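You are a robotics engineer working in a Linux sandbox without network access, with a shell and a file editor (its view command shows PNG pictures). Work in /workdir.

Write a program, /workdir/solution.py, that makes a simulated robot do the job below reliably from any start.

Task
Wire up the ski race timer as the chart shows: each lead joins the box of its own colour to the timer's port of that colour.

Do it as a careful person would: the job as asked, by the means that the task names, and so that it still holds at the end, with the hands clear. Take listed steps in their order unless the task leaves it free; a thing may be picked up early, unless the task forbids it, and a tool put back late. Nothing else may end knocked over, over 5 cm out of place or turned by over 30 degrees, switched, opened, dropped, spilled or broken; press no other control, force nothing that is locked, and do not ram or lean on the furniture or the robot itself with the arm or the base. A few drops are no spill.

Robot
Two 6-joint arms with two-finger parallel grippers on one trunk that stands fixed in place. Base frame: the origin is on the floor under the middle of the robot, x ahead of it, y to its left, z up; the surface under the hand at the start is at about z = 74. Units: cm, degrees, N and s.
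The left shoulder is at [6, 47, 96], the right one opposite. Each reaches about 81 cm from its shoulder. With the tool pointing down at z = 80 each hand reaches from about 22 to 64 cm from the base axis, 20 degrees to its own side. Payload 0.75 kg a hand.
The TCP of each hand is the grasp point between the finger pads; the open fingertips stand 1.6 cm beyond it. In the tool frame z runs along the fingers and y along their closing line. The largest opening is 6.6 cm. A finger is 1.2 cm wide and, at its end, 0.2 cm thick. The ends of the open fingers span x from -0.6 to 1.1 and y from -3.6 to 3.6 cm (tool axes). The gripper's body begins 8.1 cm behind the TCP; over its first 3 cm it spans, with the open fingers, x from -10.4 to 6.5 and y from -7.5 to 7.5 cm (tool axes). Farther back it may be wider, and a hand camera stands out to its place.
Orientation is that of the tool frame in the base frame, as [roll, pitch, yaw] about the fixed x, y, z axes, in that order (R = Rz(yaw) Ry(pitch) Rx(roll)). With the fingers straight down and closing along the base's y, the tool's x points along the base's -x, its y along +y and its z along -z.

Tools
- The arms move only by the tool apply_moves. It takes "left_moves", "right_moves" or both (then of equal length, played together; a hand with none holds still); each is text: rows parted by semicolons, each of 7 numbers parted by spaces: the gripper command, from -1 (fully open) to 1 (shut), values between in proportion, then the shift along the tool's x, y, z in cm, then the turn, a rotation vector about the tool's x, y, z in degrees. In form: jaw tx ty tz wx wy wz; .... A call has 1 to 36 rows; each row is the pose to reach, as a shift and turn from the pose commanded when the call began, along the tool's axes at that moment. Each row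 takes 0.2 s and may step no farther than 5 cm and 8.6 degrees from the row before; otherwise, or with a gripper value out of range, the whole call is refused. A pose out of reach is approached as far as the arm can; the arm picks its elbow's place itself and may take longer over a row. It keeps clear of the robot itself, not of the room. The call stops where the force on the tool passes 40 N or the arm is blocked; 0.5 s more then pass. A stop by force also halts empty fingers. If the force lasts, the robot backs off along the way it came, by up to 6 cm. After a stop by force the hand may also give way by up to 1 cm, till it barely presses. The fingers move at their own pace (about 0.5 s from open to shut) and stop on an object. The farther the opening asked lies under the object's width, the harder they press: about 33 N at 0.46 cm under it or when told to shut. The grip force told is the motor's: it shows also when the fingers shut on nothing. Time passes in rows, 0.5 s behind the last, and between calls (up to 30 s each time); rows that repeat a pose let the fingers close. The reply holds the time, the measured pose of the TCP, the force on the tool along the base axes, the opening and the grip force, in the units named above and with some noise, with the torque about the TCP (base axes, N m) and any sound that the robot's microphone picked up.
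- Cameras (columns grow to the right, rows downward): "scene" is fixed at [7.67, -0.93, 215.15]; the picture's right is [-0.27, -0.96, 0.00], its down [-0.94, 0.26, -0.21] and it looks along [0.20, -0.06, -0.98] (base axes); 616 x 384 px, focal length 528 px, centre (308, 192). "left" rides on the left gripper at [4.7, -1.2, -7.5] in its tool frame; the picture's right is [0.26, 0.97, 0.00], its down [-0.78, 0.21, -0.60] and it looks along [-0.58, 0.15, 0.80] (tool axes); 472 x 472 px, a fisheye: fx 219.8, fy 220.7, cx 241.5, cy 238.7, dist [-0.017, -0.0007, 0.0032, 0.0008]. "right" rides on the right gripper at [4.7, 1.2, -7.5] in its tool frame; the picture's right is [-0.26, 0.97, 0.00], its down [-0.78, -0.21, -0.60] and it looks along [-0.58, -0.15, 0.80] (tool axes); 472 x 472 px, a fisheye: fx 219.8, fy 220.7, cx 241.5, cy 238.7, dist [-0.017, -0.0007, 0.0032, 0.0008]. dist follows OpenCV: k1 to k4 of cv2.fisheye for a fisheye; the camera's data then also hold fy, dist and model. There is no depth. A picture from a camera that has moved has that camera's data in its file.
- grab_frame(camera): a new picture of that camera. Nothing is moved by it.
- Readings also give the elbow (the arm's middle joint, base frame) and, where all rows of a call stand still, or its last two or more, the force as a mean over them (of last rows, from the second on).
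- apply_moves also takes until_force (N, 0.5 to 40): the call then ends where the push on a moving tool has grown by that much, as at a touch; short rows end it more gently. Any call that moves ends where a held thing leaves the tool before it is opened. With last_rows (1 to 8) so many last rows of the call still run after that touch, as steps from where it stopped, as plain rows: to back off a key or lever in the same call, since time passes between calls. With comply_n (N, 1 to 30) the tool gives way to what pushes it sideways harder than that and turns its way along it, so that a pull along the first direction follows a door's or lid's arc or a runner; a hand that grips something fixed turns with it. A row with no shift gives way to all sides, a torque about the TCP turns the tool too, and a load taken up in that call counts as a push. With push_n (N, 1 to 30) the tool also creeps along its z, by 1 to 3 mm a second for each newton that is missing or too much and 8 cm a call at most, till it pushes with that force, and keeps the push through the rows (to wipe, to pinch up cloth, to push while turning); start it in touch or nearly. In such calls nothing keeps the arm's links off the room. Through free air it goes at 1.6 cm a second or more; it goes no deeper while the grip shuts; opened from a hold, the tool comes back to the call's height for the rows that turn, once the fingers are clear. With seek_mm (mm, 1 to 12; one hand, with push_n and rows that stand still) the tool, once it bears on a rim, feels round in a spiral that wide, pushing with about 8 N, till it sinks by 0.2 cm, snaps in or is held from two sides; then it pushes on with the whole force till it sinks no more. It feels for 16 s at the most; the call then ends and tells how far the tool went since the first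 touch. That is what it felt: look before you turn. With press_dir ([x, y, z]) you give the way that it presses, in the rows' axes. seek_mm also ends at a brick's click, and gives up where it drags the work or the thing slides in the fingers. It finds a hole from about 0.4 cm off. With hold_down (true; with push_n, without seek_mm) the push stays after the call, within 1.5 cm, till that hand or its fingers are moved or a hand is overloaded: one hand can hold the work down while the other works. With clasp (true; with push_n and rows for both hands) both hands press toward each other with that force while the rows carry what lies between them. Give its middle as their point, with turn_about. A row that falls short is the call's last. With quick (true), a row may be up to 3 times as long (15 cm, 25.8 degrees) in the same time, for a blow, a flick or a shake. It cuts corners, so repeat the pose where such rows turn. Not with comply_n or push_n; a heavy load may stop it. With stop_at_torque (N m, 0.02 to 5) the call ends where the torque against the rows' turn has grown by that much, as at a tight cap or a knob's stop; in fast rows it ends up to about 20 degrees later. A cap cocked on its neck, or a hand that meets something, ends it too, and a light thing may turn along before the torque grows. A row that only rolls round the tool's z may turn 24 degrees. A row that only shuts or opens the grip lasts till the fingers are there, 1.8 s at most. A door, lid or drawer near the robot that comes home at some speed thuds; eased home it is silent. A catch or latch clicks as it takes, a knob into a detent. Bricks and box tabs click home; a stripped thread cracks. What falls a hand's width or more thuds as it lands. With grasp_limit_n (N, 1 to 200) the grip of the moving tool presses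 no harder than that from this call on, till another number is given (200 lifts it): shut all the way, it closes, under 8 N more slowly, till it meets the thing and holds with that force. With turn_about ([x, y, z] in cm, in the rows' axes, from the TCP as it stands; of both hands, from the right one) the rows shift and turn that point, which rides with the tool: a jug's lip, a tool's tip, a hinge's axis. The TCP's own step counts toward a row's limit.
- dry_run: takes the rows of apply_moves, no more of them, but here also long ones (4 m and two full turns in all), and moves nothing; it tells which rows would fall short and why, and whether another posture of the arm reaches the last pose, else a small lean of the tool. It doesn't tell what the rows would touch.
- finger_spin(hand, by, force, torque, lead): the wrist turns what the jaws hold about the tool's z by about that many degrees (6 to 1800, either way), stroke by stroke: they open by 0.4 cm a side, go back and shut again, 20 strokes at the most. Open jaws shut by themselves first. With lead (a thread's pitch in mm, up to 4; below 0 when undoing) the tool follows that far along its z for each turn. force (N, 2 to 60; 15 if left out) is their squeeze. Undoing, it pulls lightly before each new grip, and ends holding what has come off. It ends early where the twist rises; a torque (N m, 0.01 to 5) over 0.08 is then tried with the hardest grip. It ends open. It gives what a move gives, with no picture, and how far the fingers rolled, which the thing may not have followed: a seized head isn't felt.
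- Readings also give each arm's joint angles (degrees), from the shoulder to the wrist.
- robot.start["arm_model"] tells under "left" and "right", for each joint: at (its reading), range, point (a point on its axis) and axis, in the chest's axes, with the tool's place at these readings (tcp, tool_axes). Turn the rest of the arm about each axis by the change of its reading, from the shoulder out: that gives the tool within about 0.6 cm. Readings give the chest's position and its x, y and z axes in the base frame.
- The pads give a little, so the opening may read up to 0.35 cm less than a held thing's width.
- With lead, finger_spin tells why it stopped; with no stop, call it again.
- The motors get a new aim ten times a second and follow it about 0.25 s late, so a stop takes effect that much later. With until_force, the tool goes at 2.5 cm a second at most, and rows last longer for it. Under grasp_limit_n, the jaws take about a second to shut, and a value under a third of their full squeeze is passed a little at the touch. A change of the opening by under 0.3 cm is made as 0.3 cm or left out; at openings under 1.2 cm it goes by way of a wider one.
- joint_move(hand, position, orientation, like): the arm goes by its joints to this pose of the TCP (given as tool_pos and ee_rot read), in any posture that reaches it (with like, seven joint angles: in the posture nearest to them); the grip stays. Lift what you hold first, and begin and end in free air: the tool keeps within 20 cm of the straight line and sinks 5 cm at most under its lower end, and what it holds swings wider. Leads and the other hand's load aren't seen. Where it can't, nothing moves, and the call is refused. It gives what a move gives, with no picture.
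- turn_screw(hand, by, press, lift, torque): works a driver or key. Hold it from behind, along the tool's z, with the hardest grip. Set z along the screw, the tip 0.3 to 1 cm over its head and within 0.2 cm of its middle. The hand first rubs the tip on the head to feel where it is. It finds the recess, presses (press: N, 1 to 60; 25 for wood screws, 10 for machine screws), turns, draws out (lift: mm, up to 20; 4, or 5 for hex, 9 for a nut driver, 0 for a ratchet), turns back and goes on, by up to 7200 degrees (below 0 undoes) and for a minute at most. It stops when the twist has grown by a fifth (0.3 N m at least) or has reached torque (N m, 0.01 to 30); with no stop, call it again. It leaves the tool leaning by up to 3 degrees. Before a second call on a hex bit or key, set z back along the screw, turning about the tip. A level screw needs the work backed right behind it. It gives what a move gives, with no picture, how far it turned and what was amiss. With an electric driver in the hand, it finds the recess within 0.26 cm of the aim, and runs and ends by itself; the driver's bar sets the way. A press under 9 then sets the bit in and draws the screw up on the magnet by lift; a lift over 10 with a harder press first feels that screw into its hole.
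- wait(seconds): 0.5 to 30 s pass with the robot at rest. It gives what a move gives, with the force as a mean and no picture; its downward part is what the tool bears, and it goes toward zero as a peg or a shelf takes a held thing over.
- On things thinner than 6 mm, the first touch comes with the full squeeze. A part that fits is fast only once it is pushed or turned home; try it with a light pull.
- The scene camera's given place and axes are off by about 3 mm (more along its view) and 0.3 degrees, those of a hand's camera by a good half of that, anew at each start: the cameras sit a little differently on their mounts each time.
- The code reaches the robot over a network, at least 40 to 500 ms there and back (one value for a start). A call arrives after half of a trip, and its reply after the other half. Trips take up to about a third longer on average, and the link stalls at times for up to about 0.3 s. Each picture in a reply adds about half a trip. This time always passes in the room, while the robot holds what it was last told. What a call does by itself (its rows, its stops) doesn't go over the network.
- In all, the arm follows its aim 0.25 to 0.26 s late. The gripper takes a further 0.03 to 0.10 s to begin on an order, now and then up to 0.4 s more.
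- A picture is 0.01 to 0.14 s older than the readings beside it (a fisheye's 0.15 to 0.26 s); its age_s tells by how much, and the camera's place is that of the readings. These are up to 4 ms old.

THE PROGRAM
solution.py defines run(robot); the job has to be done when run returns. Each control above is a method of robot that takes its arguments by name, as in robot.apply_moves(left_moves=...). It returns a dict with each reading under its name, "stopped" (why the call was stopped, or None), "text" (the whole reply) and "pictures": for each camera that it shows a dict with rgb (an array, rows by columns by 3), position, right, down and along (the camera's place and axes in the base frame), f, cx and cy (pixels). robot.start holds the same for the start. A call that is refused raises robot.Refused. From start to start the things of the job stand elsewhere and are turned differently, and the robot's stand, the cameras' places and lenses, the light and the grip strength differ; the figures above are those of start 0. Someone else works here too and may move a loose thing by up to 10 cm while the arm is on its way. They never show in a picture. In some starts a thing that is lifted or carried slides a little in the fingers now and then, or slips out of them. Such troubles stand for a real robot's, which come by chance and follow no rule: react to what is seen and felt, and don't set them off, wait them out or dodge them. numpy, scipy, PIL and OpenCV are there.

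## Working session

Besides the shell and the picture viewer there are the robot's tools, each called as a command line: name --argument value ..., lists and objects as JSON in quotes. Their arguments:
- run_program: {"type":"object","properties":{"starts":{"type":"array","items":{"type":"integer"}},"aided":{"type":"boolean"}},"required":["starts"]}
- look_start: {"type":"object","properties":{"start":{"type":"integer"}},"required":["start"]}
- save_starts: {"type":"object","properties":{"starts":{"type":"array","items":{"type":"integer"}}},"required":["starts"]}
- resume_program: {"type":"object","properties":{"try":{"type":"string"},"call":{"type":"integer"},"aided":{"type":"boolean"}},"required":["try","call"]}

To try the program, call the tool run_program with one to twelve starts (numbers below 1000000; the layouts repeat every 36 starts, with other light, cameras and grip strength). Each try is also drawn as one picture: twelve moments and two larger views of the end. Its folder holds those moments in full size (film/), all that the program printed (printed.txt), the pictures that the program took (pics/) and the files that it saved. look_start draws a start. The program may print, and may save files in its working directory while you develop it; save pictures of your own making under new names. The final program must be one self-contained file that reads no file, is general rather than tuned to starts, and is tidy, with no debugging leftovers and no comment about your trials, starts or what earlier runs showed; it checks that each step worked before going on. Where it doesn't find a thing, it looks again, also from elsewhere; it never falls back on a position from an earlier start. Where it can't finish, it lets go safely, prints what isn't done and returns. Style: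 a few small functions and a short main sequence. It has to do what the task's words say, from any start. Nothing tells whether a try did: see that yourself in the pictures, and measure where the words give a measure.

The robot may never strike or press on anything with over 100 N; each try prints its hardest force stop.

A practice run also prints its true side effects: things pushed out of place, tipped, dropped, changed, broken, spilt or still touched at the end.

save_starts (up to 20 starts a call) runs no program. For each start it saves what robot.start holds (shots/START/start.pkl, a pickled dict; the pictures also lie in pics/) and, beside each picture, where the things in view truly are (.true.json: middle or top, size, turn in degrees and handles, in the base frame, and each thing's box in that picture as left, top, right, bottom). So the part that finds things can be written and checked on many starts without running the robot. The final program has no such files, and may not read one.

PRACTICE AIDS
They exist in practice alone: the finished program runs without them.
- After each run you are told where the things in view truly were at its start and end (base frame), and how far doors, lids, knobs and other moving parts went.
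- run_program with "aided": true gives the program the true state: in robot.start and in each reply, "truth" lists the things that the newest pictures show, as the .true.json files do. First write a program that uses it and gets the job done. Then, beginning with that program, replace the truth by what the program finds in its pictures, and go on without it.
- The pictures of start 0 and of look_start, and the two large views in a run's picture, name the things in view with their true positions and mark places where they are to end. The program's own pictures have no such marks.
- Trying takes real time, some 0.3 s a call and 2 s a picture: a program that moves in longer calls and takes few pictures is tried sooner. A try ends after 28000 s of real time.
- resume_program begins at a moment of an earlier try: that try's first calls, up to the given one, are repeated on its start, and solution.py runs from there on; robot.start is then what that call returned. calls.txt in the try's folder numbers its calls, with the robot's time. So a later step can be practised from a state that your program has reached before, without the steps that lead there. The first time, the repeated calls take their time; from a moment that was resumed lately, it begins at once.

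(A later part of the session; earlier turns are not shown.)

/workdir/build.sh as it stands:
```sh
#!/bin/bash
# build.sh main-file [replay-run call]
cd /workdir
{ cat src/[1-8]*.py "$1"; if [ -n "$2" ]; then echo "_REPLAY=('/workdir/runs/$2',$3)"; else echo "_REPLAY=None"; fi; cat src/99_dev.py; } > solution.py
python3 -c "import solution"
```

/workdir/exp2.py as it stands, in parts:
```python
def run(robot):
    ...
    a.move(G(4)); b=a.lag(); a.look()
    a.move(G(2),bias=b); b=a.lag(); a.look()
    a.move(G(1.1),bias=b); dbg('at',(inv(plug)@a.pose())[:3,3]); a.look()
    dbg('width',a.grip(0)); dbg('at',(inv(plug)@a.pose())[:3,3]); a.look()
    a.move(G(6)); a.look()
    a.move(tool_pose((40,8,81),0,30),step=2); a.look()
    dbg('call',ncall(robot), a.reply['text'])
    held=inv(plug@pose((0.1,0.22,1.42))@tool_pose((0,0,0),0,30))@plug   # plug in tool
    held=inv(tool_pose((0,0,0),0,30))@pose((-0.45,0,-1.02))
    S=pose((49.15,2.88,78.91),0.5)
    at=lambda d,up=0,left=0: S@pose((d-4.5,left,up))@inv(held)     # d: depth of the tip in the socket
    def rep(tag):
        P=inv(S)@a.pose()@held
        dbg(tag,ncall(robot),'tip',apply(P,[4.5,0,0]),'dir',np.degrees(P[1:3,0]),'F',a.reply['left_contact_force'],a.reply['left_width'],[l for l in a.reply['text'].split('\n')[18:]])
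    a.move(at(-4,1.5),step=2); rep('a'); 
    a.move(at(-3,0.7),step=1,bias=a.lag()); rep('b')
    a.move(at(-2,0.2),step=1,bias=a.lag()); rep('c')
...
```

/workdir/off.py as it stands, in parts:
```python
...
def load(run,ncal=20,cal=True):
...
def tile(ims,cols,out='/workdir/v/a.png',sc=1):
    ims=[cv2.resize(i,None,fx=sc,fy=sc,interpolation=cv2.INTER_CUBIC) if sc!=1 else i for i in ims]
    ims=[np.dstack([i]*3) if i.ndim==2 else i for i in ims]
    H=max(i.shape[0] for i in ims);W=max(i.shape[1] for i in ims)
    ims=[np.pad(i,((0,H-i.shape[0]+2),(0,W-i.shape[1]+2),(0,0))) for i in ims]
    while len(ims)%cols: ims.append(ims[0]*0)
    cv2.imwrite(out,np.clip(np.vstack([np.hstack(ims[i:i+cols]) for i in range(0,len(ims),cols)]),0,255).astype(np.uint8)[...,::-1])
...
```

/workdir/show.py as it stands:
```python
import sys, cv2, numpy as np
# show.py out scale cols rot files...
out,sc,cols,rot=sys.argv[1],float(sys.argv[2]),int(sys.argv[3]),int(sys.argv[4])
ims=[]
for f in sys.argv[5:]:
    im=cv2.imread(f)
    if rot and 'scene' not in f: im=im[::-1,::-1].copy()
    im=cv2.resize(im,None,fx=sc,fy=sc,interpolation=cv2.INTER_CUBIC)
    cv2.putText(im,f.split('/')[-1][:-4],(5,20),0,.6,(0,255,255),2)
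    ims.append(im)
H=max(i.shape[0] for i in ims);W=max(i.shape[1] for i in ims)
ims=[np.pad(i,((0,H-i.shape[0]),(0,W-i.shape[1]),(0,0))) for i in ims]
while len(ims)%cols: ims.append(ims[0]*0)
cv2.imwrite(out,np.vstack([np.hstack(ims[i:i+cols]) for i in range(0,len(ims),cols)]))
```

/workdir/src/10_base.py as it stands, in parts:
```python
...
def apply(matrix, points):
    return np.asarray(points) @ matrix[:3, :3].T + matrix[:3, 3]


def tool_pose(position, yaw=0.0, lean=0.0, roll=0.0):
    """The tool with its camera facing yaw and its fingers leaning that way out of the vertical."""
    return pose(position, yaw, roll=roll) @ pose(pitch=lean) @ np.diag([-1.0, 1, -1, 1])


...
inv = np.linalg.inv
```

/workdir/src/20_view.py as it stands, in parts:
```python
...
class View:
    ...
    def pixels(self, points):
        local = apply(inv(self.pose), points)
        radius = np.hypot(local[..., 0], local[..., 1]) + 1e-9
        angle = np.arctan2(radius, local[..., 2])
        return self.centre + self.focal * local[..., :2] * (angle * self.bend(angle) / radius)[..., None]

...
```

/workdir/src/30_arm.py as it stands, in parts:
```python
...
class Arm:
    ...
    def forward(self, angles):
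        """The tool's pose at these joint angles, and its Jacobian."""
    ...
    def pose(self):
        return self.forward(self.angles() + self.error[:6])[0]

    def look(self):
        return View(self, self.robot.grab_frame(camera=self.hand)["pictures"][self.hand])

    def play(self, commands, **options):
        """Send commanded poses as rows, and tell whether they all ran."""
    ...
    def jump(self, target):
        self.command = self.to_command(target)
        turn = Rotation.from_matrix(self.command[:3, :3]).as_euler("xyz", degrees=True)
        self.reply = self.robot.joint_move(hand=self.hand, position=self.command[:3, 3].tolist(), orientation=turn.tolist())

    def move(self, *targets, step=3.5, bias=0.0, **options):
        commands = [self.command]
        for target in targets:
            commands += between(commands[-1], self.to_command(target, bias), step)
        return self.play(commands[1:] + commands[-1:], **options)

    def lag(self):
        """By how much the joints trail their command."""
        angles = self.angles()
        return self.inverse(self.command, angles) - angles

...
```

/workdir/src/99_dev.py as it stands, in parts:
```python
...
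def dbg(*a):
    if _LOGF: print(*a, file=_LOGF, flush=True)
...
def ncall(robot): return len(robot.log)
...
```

View /workdir/v/a.png

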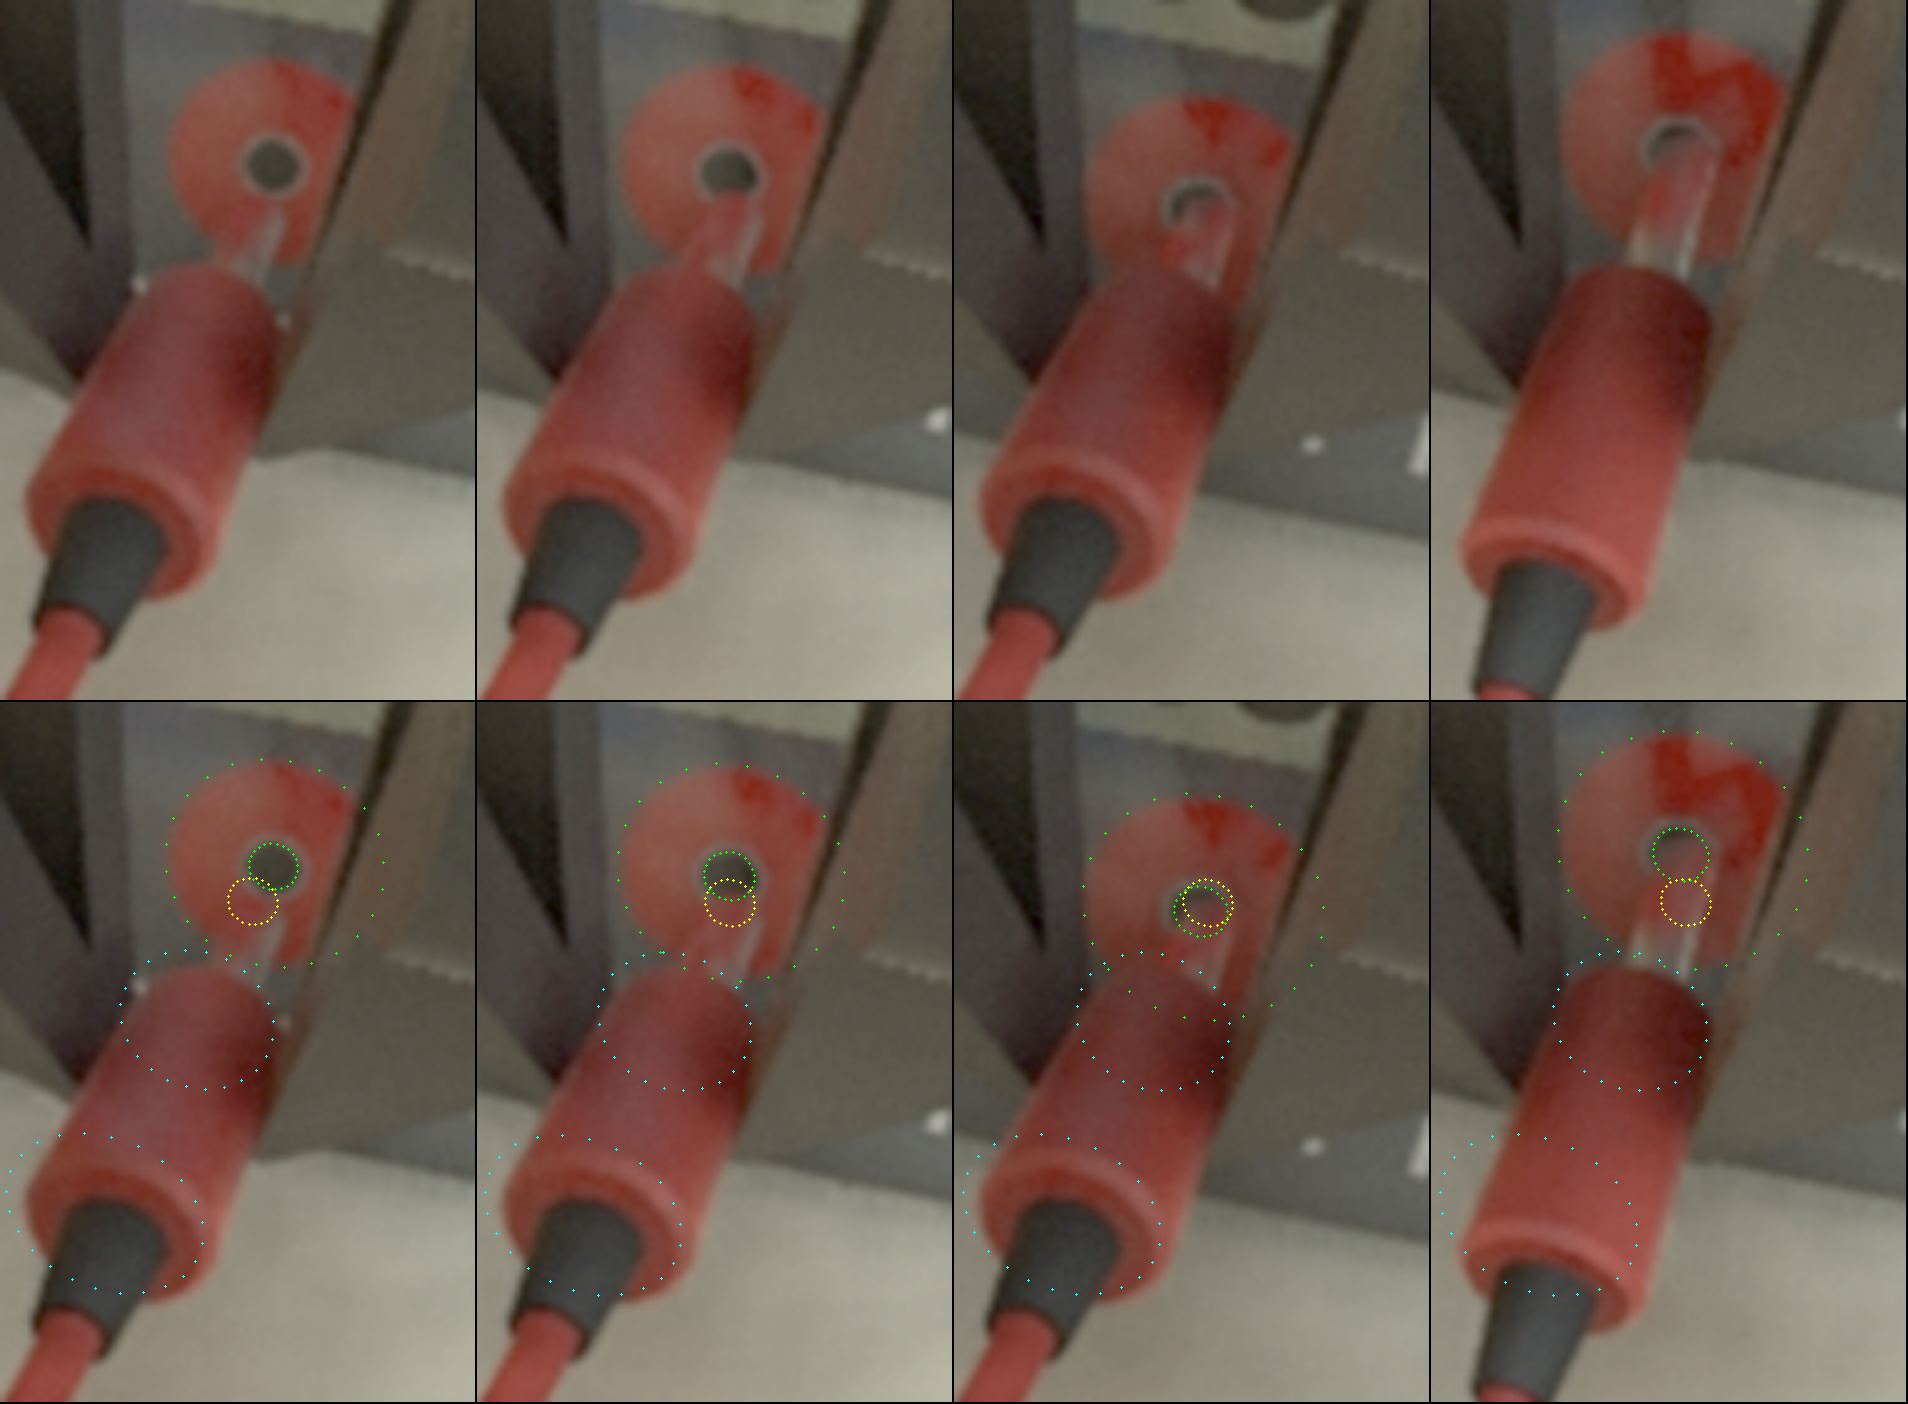

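```bash
cd /workdir && sed -i 's/pose((-0.45,0,-1.02))/pose((-0.45,0,-1.42))/; s/\[l for l in a.reply\[.text.\].split(.\\n.)\[18:\]\]/a.reply["text"].split("\\n")[21:]/' exp2.py && tail -20 exp2.py && ./build.sh exp2.py 008_start2 85
```

```text
    a.move(tool_pose((40,8,81),0,30),step=2); a.look()
    dbg('call',ncall(robot), a.reply['text'])
    held=inv(plug@pose((0.1,0.22,1.42))@tool_pose((0,0,0),0,30))@plug   # plug in tool
    held=inv(tool_pose((0,0,0),0,30))@pose((-0.45,0,-1.42))
    S=pose((49.15,2.88,78.91),0.5)
    at=lambda d,up=0,left=0: S@pose((d-4.5,left,up))@inv(held)     # d: depth of the tip in the socket
    def rep(tag):
        P=inv(S)@a.pose()@held
        dbg(tag,ncall(robot),'tip',apply(P,[4.5,0,0]),'dir',np.degrees(P[1:3,0]),'F',a.reply['left_contact_force'],a.reply['left_width'],a.reply["text"].split("\n")[21:])
    a.move(at(-4,1.5),step=2); rep('a'); 
    a.move(at(-3,0.7),step=1,bias=a.lag()); rep('b')
    a.move(at(-2,0.2),step=1,bias=a.lag()); rep('c')
    a.move(at(-1.3),step=1,bias=a.lag()); rep('d'); a.look()
    a.move(at(-.6),step=1,bias=a.lag()); rep('e'); a.look()
    b=a.lag()
    for d in np.arange(-.3,4.3,.3):
        ok=a.move(at(d),bias=b); rep(round(d,1))
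        if round(d,1) in (0.3,1.5,3.0,4.2): a.look()
        if not ok: break
    a.look()
```

resume_program --try "008_start2" --call 85

```text
start 2: the program ran to its end; ended at 152 s after 28 calls; force stops 0; side effects: timer red lead b is still touched; picture: runs/010_start2/film.png
truly, at the start (base frame, cm): green lead middle [42.6, -25.6, 74.4]; green jack plug middle [37.0, -10.2, 74.7], turned 16.0 degrees; green jack plug middle [41.6, -8.8, 74.7], turned 17.0 degrees; red lead middle [38.2, 18.3, 74.3]; red jack plug middle [36.2, 1.4, 74.7], turned -178.0 degrees; red jack plug middle [41.0, 1.6, 74.7], turned 2.0 degrees; yellow lead middle [40.9, -36.5, 74.3]; yellow jack plug middle [38.2, -19.7, 74.7], turned -179.0 degrees; yellow jack plug middle [43.0, -19.6, 74.7], turned -179.0 degrees; blue lead middle [31.2, 24.3, 74.3]; blue jack plug middle [25.9, 8.2, 74.7], turned -11.0 degrees; blue jack plug middle [30.6, 7.3, 74.7], turned -11.0 degrees
truly, at the end (base frame, cm): green lead middle [42.6, -25.6, 74.4]; green jack plug middle [37.0, -10.2, 74.7], turned 16.0 degrees; green jack plug middle [41.6, -8.8, 74.7], turned 17.0 degrees; red lead middle [37.5, 14.3, 74.2]; red jack plug middle [36.3, 0.8, 74.8], turned -160.0 degrees; red jack plug middle [46.8, 1.4, 77.4], turned 160.0 degrees; yellow lead middle [40.9, -36.5, 74.3]; yellow jack plug middle [38.2, -19.7, 74.7], turned -179.0 degrees; yellow jack plug middle [43.0, -19.6, 74.7], turned -179.0 degrees; blue lead middle [31.1, 24.4, 74.3]; blue jack plug middle [25.9, 8.2, 74.7], turned -11.0 degrees; blue jack plug middle [30.4, 7.3, 74.7], turned 170.0 degrees; wiring chart middle [73.1, 6.7, 87.3], turned -92.0 degrees
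```

```bash
cd /workdir && tail -n +44 runs/010_start2/dbg.txt | cut -c1-250; python3 show.py v/a.png 1 4 1 $(ls runs/010_start2/pics/*.png | tail -7)
```

```text
a 86 tip [-4.18  0.42  0.77] dir [-0.07 -0.74] F [-5.7, 9.7, 0.8] 1.34 []
b 87 tip [-3.22  0.05  0.57] dir [ 0.33 -0.05] F [-4.4, 9.1, 2.8] 1.34 []
c 88 tip [-1.95  0.04  0.26] dir [-0.08  0.02] F [-5.1, 9.1, 2.3] 1.34 []
d 89 tip [-1.29  0.02 -0.01] dir [-0.09 -0.1 ] F [-5.8, 8.6, 1.9] 1.34 []
e 91 tip [-0.69 -0.14 -0.1 ] dir [0.05 0.19] F [-6.1, 11.0, 2.7] 1.34 []
-0.3 93 tip [-0.23 -0.02  0.09] dir [-0.1   0.38] F [-5.4, 9.6, 1.6] 1.34 []
0.0 94 tip [ 0.1  -0.06  0.11] dir [-0.26  0.37] F [-7.6, 10.3, 1.1] 1.34 []
0.3 95 tip [ 0.14 -0.12 -0.03] dir [-0.26  0.16] F [-9.1, 11.8, 1.0] 1.34 []
0.6 97 tip [ 0.12 -0.3  -0.1 ] dir [-0.53 -0.36] F [-13.5, 12.5, 3.2] 1.34 []
0.9 98 tip [ 0.13 -0.44 -0.17] dir [-0.69 -0.47] F [-14.6, 12.6, 2.9] 1.34 []
1.2 99 tip [ 0.14 -0.62 -0.34] dir [-0.65 -0.78] F [-17.9, 13.9, 3.8] 1.34 []
1.5 100 tip [ 0.16 -0.74 -0.47] dir [-0.75 -0.99] F [-19.5, 14.6, 3.8] 1.34 []
1.8 102 tip [ 0.16 -0.9  -0.58] dir [-0.86 -1.2 ] F [-21.4, 14.5, 4.2] 1.34 []
2.1 103 tip [ 0.17 -1.06 -0.7 ] dir [-1.02 -1.51] F [-23.4, 15.7, 5.4] 1.34 []
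2.4 104 tip [ 0.17 -1.17 -0.81] dir [-1.13 -1.72] F [-25.6, 15.6, 4.6] 1.34 []
2.7 105 tip [ 0.2  -1.26 -1.07] dir [-1.28 -1.82] F [-25.2, 16.4, 3.8] 1.34 []
3.0 106 tip [ 0.28 -1.28 -1.48] dir [-1.39 -2.33] F [-26.7, 16.1, 0.6] 1.34 []
3.3 108 tip [ 0.35 -1.27 -1.71] dir [-1.44 -2.53] F [-28.3, 17.5, -0.2] 1.34 []
3.6 109 tip [ 0.48 -1.3  -2.  ] dir [-1.4  -2.84] F [-28.5, 17.2, -1.0] 1.34 []
3.9 110 tip [ 0.63 -1.31 -2.24] dir [-1.6  -3.05] F [-29.6, 17.3, -1.1] 1.34 []
4.2 111 tip [ 1.81 -1.25 -1.63] dir [-1.77 -2.17] F [-21.0, 10.5, 0.0] 1.33 []
real time 60 calls 113
```

```bash
cd /workdir && cat > z1.py <<'E'
from t1 import *
arms,views,lg=load(sys.argv[1])
ims=[]
S=pose((49.15,2.88,78.91),0.5)
held=inv(tool_pose((0,0,0),0,30))@pose((-0.45,0,-1.42))
ang=np.linspace(0,2*np.pi,24,endpoint=False);C=np.c_[0*ang,np.cos(ang),np.sin(ang)]
for mark in (0,1):
  for v in views[27:31]:
    im=cv2.resize((255*(v.rgb/255.)**.55).astype(np.uint8)[::-1,::-1][195:335,190:285],None,fx=5,fy=5,interpolation=cv2.INTER_CUBIC)
    a=v.arm;P=a.forward(v.angles+a.error[:6])[0]@held
    if mark:
      for pts,col in ((apply(S,C*1.45),(0,255,0)),(apply(S,C*.32),(0,255,0)),(apply(P,C*.75+[1.5,0,0]),(0,255,255)),(apply(P,C*.75-[1.5,0,0]),(0,255,255)),(apply(P,C*.3+[4.5,0,0]),(255,255,0))):
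        for p in v.pixels(pts): cv2.circle(im,tuple(np.round((471-p-[190,195]+.5)*5-.5).astype(int).tolist()),1,col,-1)
    ims.append(im)
tile(ims,4)
E
python3 z1.py 010_start2
```

```text
0.6250653423941454
```

View /workdir/v/a.png

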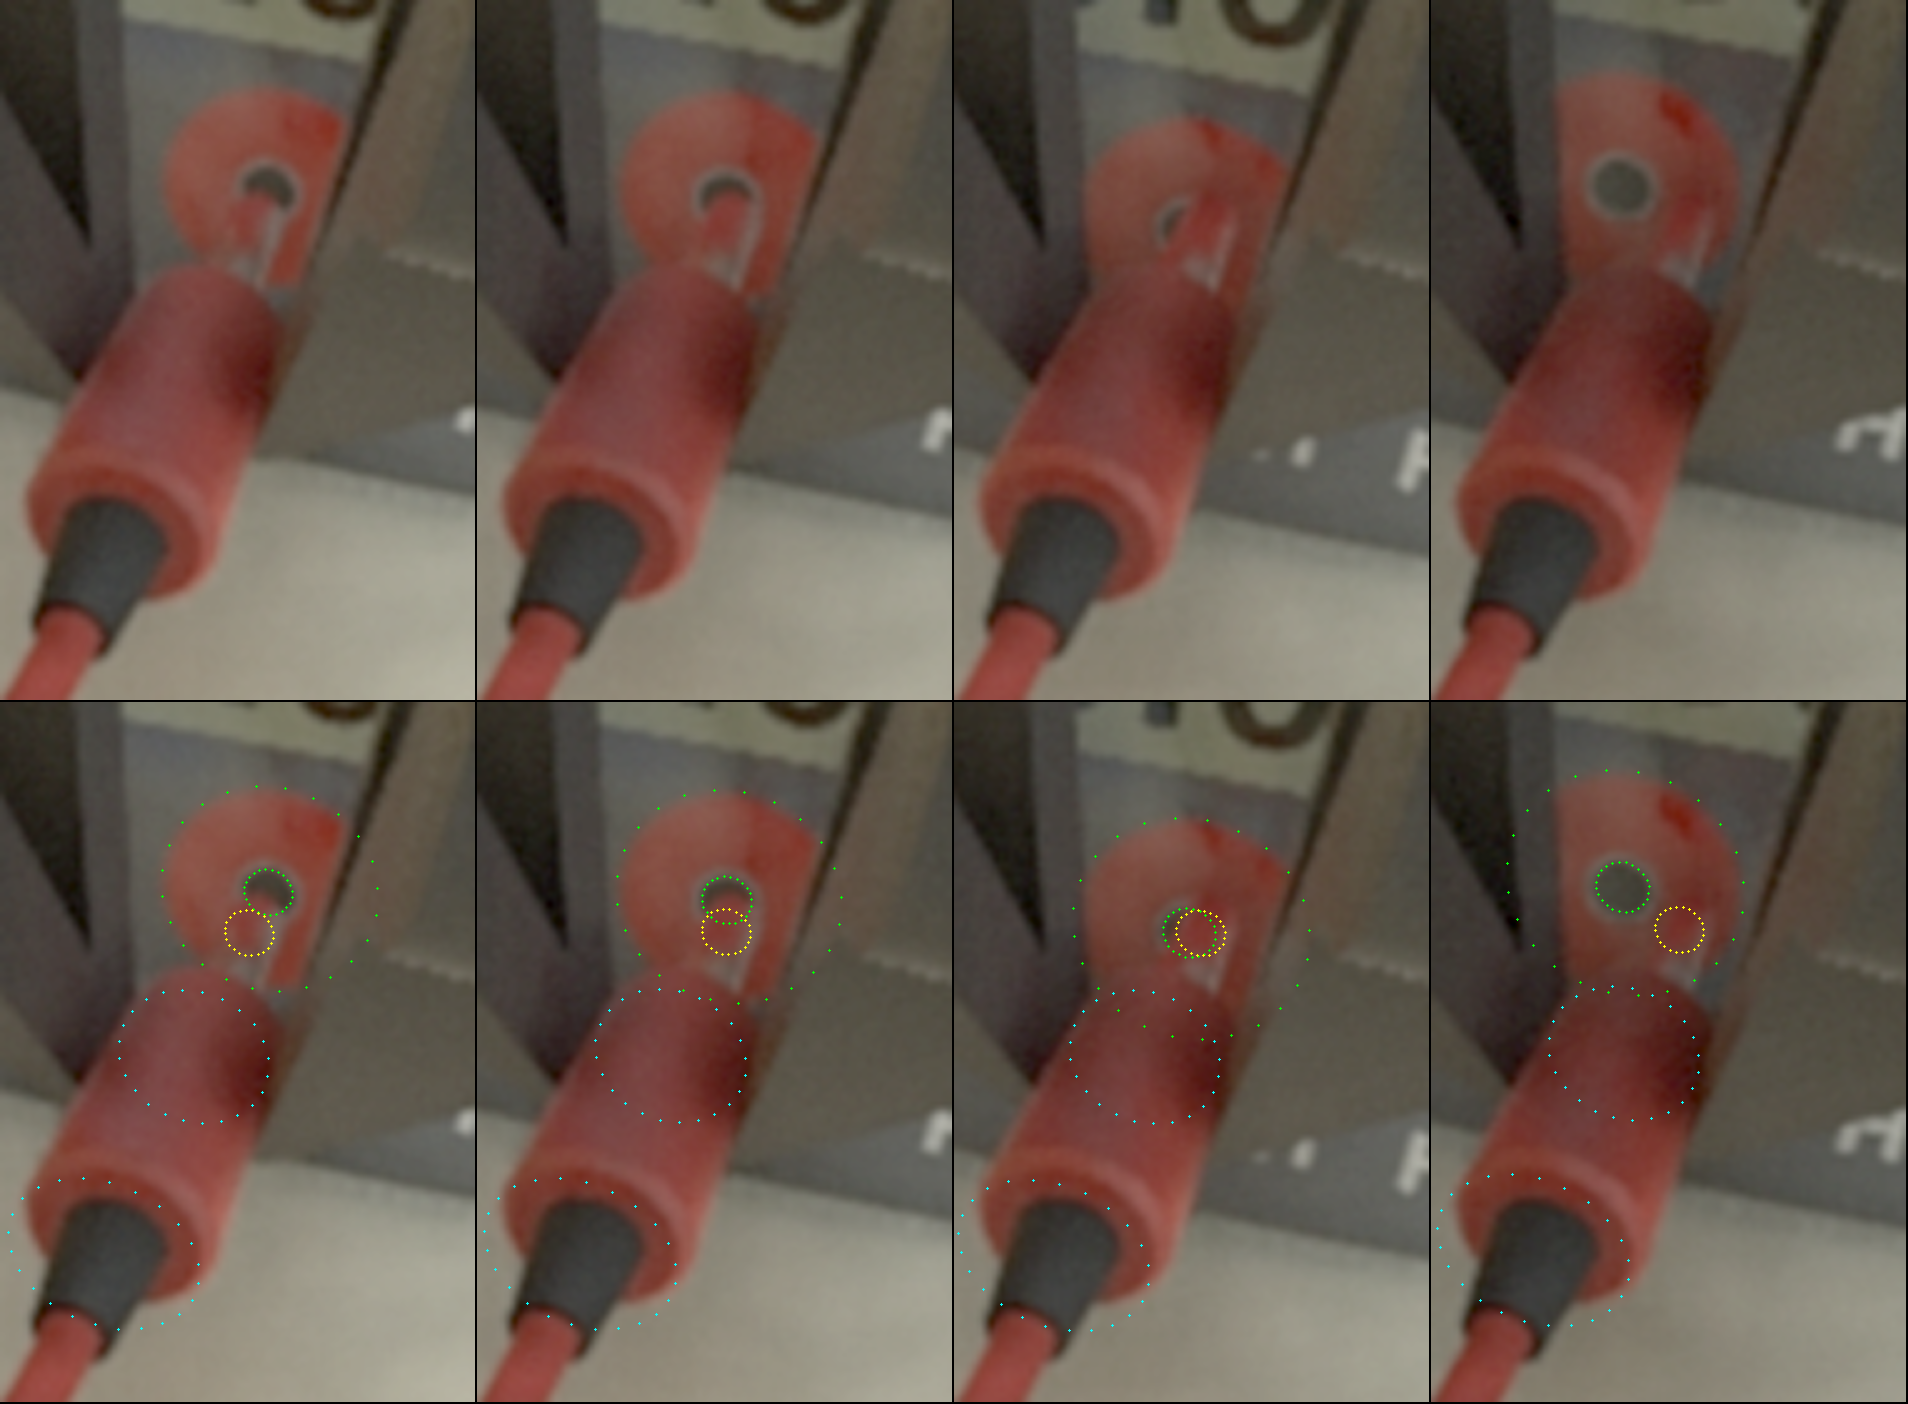

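```bash
cd /workdir && cp exp1.py exp3.py && cat >> exp3.py <<'E'
    held=inv(tool_pose((0,0,0),0,30))@pose((-0.55,0,-1.17))
    S=pose((49.15,2.88,78.91),0.5)
    at=lambda d,up=0,left=0: S@pose((d-4.5,left,up))@inv(held)     # d: depth of the tip in the socket
    def rep(tag):
        P=inv(S)@a.pose()@held
        dbg(tag,ncall(robot),'tip',apply(P,[4.5,0,0]),'dir',np.degrees(P[1:3,0]),'F',a.reply['left_contact_force'],a.reply['left_width'],a.reply["text"].split("\n")[21:])
    r=arms[1]
    r.jump(tool_pose((40,-12,84),60,30)); r.move(tool_pose((41,-10,81),60,35))
    a.move(at(-4,1.5),step=2); rep('a'); 
    a.move(at(-3,0.7),step=1,bias=a.lag()); rep('b')
    a.move(at(-2,0.2),step=1,bias=a.lag()); rep('c')
    a.move(at(-1.3),step=1,bias=a.lag()); rep('d'); a.look(); r.look()
    b=a.lag()
    a.move(at(-.4),step=1,bias=b); rep('e'); a.look(); r.look()
    a.play([a.command]*3,push_n=20,seek_mm=4,press_dir=held[:3,0].tolist()); rep('seek'); a.look(); r.look()
    dbg(a.reply['text'])
E
./build.sh exp3.py 008_start2 85
```

```text
(no output)
```

resume_program --try "008_start2" --call 85

```text
start 2: the program ran to its end; ended at 148 s after 14 calls; force stops 0; side effects: timer red lead b is still touched; timer red lead is still touched; picture: runs/011_start2/film.png
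truly, at the start (base frame, cm): green lead middle [42.6, -25.6, 74.4]; green jack plug middle [37.0, -10.2, 74.7], turned 16.0 degrees; green jack plug middle [41.6, -8.8, 74.7], turned 17.0 degrees; red lead middle [38.2, 18.3, 74.3]; red jack plug middle [36.2, 1.4, 74.7], turned -178.0 degrees; red jack plug middle [41.0, 1.6, 74.7], turned 2.0 degrees; yellow lead middle [40.9, -36.5, 74.3]; yellow jack plug middle [38.2, -19.7, 74.7], turned -179.0 degrees; yellow jack plug middle [43.0, -19.6, 74.7], turned -179.0 degrees; blue lead middle [31.2, 24.3, 74.3]; blue jack plug middle [25.9, 8.2, 74.7], turned -11.0 degrees; blue jack plug middle [30.6, 7.3, 74.7], turned -11.0 degrees
truly, at the end (base frame, cm): green lead middle [42.6, -25.6, 74.4]; green jack plug middle [37.0, -10.2, 74.7], turned 16.0 degrees; green jack plug middle [41.6, -8.8, 74.7], turned 17.0 degrees; red lead middle [39.0, 12.7, 77.3]; red jack plug middle [36.1, 0.4, 74.8], turned -154.0 degrees; red jack plug middle [47.9, 1.7, 80.2], turned -16.0 degrees; yellow lead middle [40.9, -36.5, 74.3]; yellow jack plug middle [38.2, -19.7, 74.7], turned -179.0 degrees; yellow jack plug middle [43.0, -19.6, 74.7], turned -179.0 degrees; blue lead middle [31.1, 24.3, 74.3]; blue jack plug middle [25.9, 8.2, 74.7], turned -11.0 degrees; blue jack plug middle [30.5, 7.3, 74.8], turned 171.0 degrees; wiring chart middle [73.1, 6.7, 87.3], turned -92.0 degrees
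```

```bash
cd /workdir && tail -n +44 runs/011_start2/dbg.txt | cut -c1-450; python3 show.py v/a.png 1.3 3 1 $(ls runs/011_start2/pics/*left.png | tail -3) $(ls runs/011_start2/pics/*right.png | tail -3)
```

```text
a 88 tip [-4.24  0.51  0.63] dir [-0.21 -0.62] F [-4.6, 10.1, 0.9] 1.34 []
b 89 tip [-3.15 -0.08  0.77] dir [ 0.22 -0.06] F [-5.7, 9.2, 2.0] 1.34 []
c 90 tip [-1.98  0.14  0.12] dir [ 0.37 -0.07] F [-5.2, 9.3, 2.0] 1.34 []
d 91 tip [-1.34  0.01  0.05] dir [-0.04  0.01] F [-5.8, 9.2, 2.4] 1.34 []
e 94 tip [-0.36 -0.23 -0.01] dir [-0.31  0.07] F [-5.9, 9.5, 1.4] 1.34 []
  call 97 apply_moves stopped: stopped in row 3 (left hand): it sank and bears again, or is held from two sides; the commanded pose is now the measured one
seek 97 tip [ 2.79 -0.89  1.52] dir [-1.08 -3.48] F [-2.6, 3.5, 0.2] 1.33 ['chest position: [-0.0, 0.01, 96.01]', 'chest axes: [[1.0, 0.0, 0.0], [0.0, 1.0, 0.0], [0.0, 0.0, 1.0]]', 'stops so far: 1, the hardest at 40 N', 'stopped in row 3 (left hand): it sank and bears again, or is held from two sides; the commanded pose is now the measured one']
time_s: 146.5
left_tool_pos: [47.69, 1.17, 81.55]
left_ee_rot: [179.7, 27.5, 176.9]
left_contact_force: [-2.6, 3.5, 0.2]
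left_mean force: [-15.4, 6.72, 1.17]
left_torque: [-0.21, -0.04, -0.07]
left_width: 1.33
left_grip_force: 33.0
left_joint angles: [54.5, 53.1, 0.0, 56.4, -26.1, 55.7, 63.5]
left_elbow: [21.99, 24.61, 109.31]
right_tool_pos: [41.06, -11.12, 80.14]
right_ee_rot: [174.9, 33.7, -127.2]
right_contact_force: [0.9, 1.9, 1.7]
right_mean force: [-1.53, -1.71, 2.08]
right_torque: [0.01, 0.07, 0.06]
right_width: 6.6
right_grip_force: 0.0
right_joint angles: [41.1, 29.2, 0.0, 109.7, 52.8, 14.4, -61.9]
right_elbow: [20.89, -34.01, 119.3]
left joints allow a turn about the tool's z of: [240.0, -110.0]
the left tool went since the first touch: [2.85, -0.23, 1.9]
chest position: [-0.0, 0.01, 96.01]
chest axes: [[1.0, 0.0, 0.0], [0.0, 1.0, 0.0], [0.0, 0.0, 1.0]]
stops so far: 1, the hardest at 40 N
stopped in row 3 (left hand): it sank and bears again, or is held from two sides; the commanded pose is now the measured one
real time 49 calls 99
```

View /workdir/v/a.png

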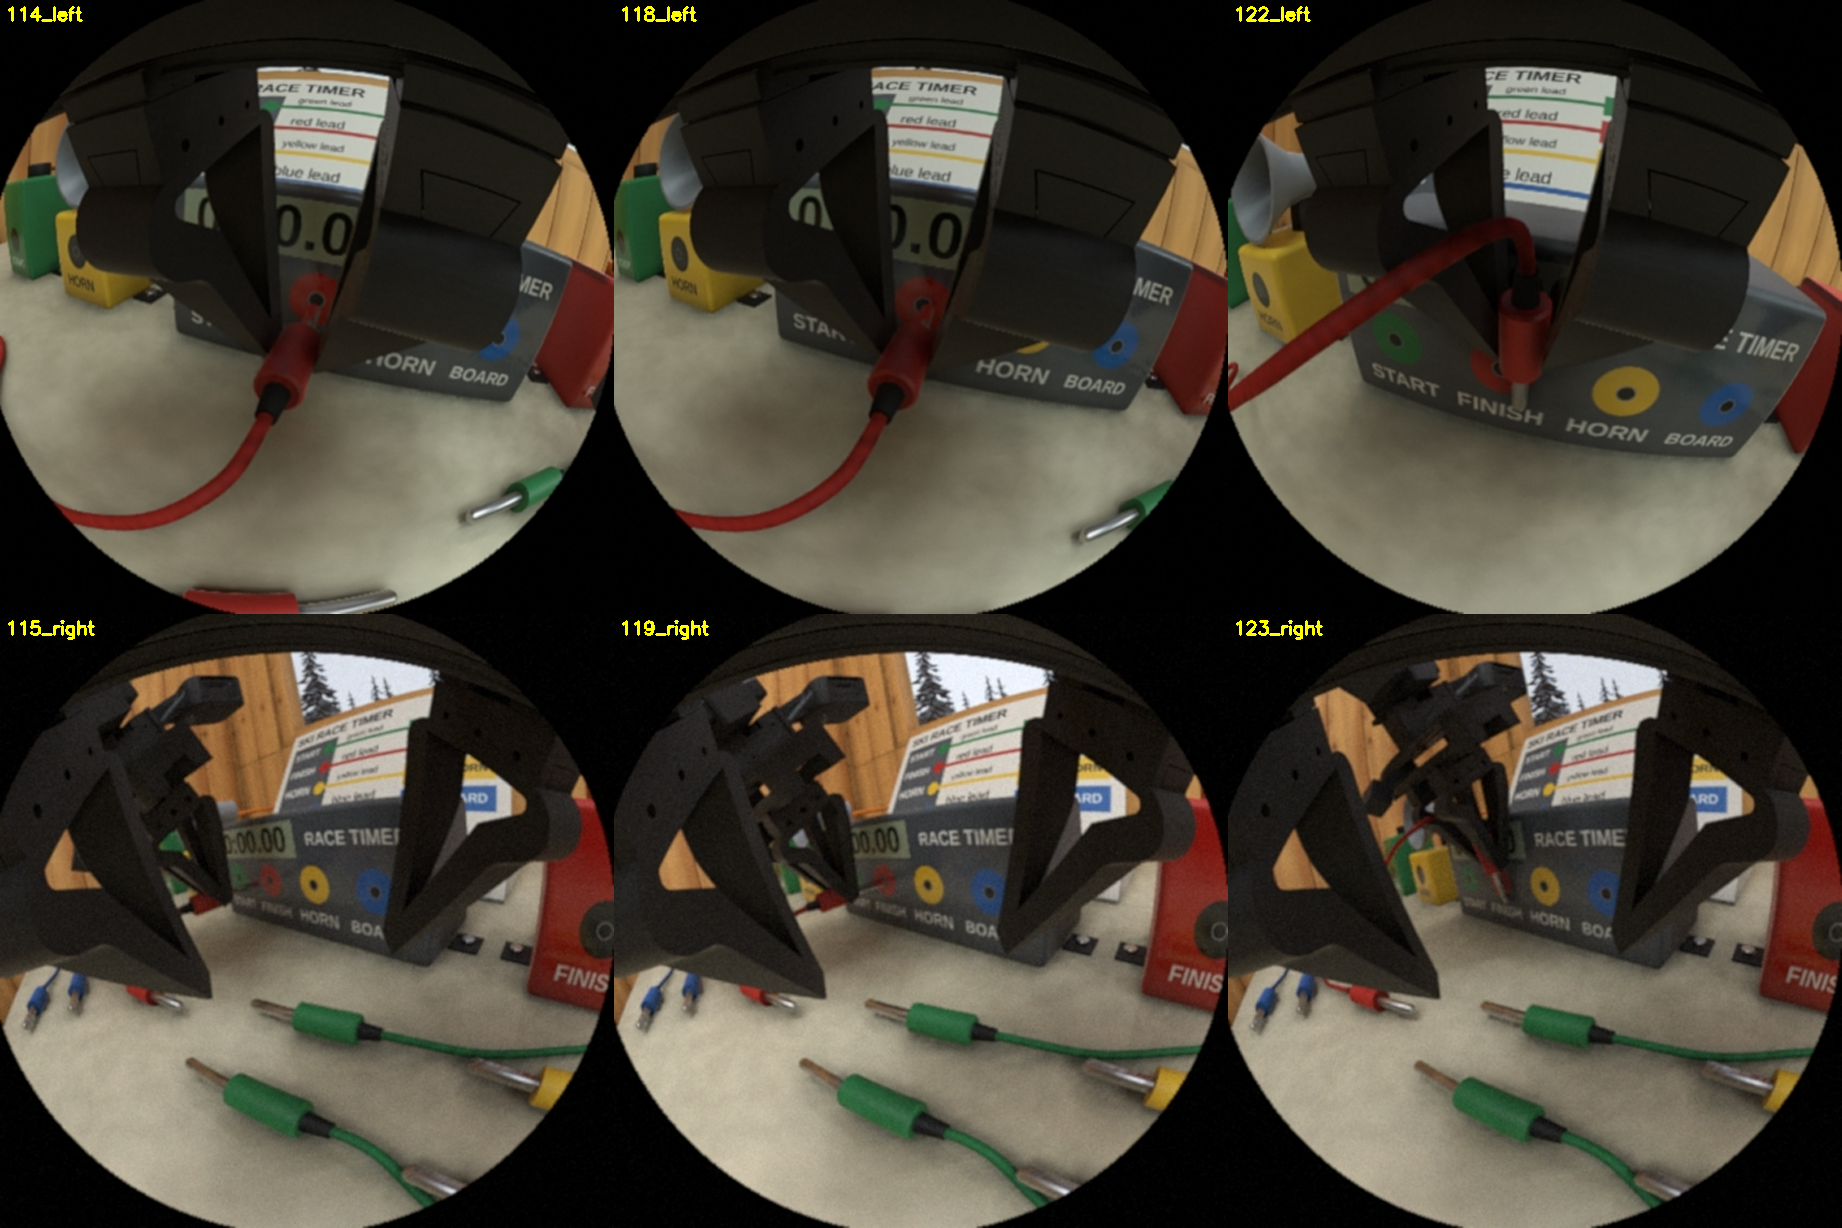

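```bash
cd /workdir && cat > z2.py <<'E'
from t1 import *
arms,views,lg=load('011_start2')
ims=[]
def side(v,T,sc=.01):
    e=apply(inv(T),v.pose[:3,3]);n=np.array([0,-e[2],e[1]]);n/=np.linalg.norm(n)
    a,b=np.meshgrid(np.arange(-4.5,4.5,sc),np.arange(-1.3,1.3,sc))
    P=apply(T,a[...,None]*[1,0,0]+b[...,None]*n)
    im=cv2.remap((255*(v.rgb/255.)**.7).astype(np.uint8),v.pixels(P).astype(np.float32),None,cv2.INTER_CUBIC)
    for x in np.arange(-4.5,4.5,.5): cv2.line(im,(int((x+4.5)/sc),0),(int((x+4.5)/sc),20 if x%1==0 else 10),(255,255,0))
    for y in (-.75,0,.75): cv2.line(im,(0,int((y+1.3)/sc)),(30,int((y+1.3)/sc)),(255,255,0))
    cv2.putText(im,f'{v.n} {e.round(1)}',(40,50),0,.7,(255,255,255),2)
    return im
G1=pose((37,-10.2,74.75),106);G2=pose((41.6,-8.8,74.75),107);R1=pose((41,1.6,74.75),-88);R2=pose((36.2,1.4,74.75),-88)
for k,T in ((28,G1),(28,G2),(4,R1),(4,R2),(14,R2),(14,G1),(20,R1),(21,R1),(22,R1),(23,R1)): ims.append(side(views[k],T))
tile(ims,2)
E
python3 z2.py
```

```text
0.6250653423941454
```

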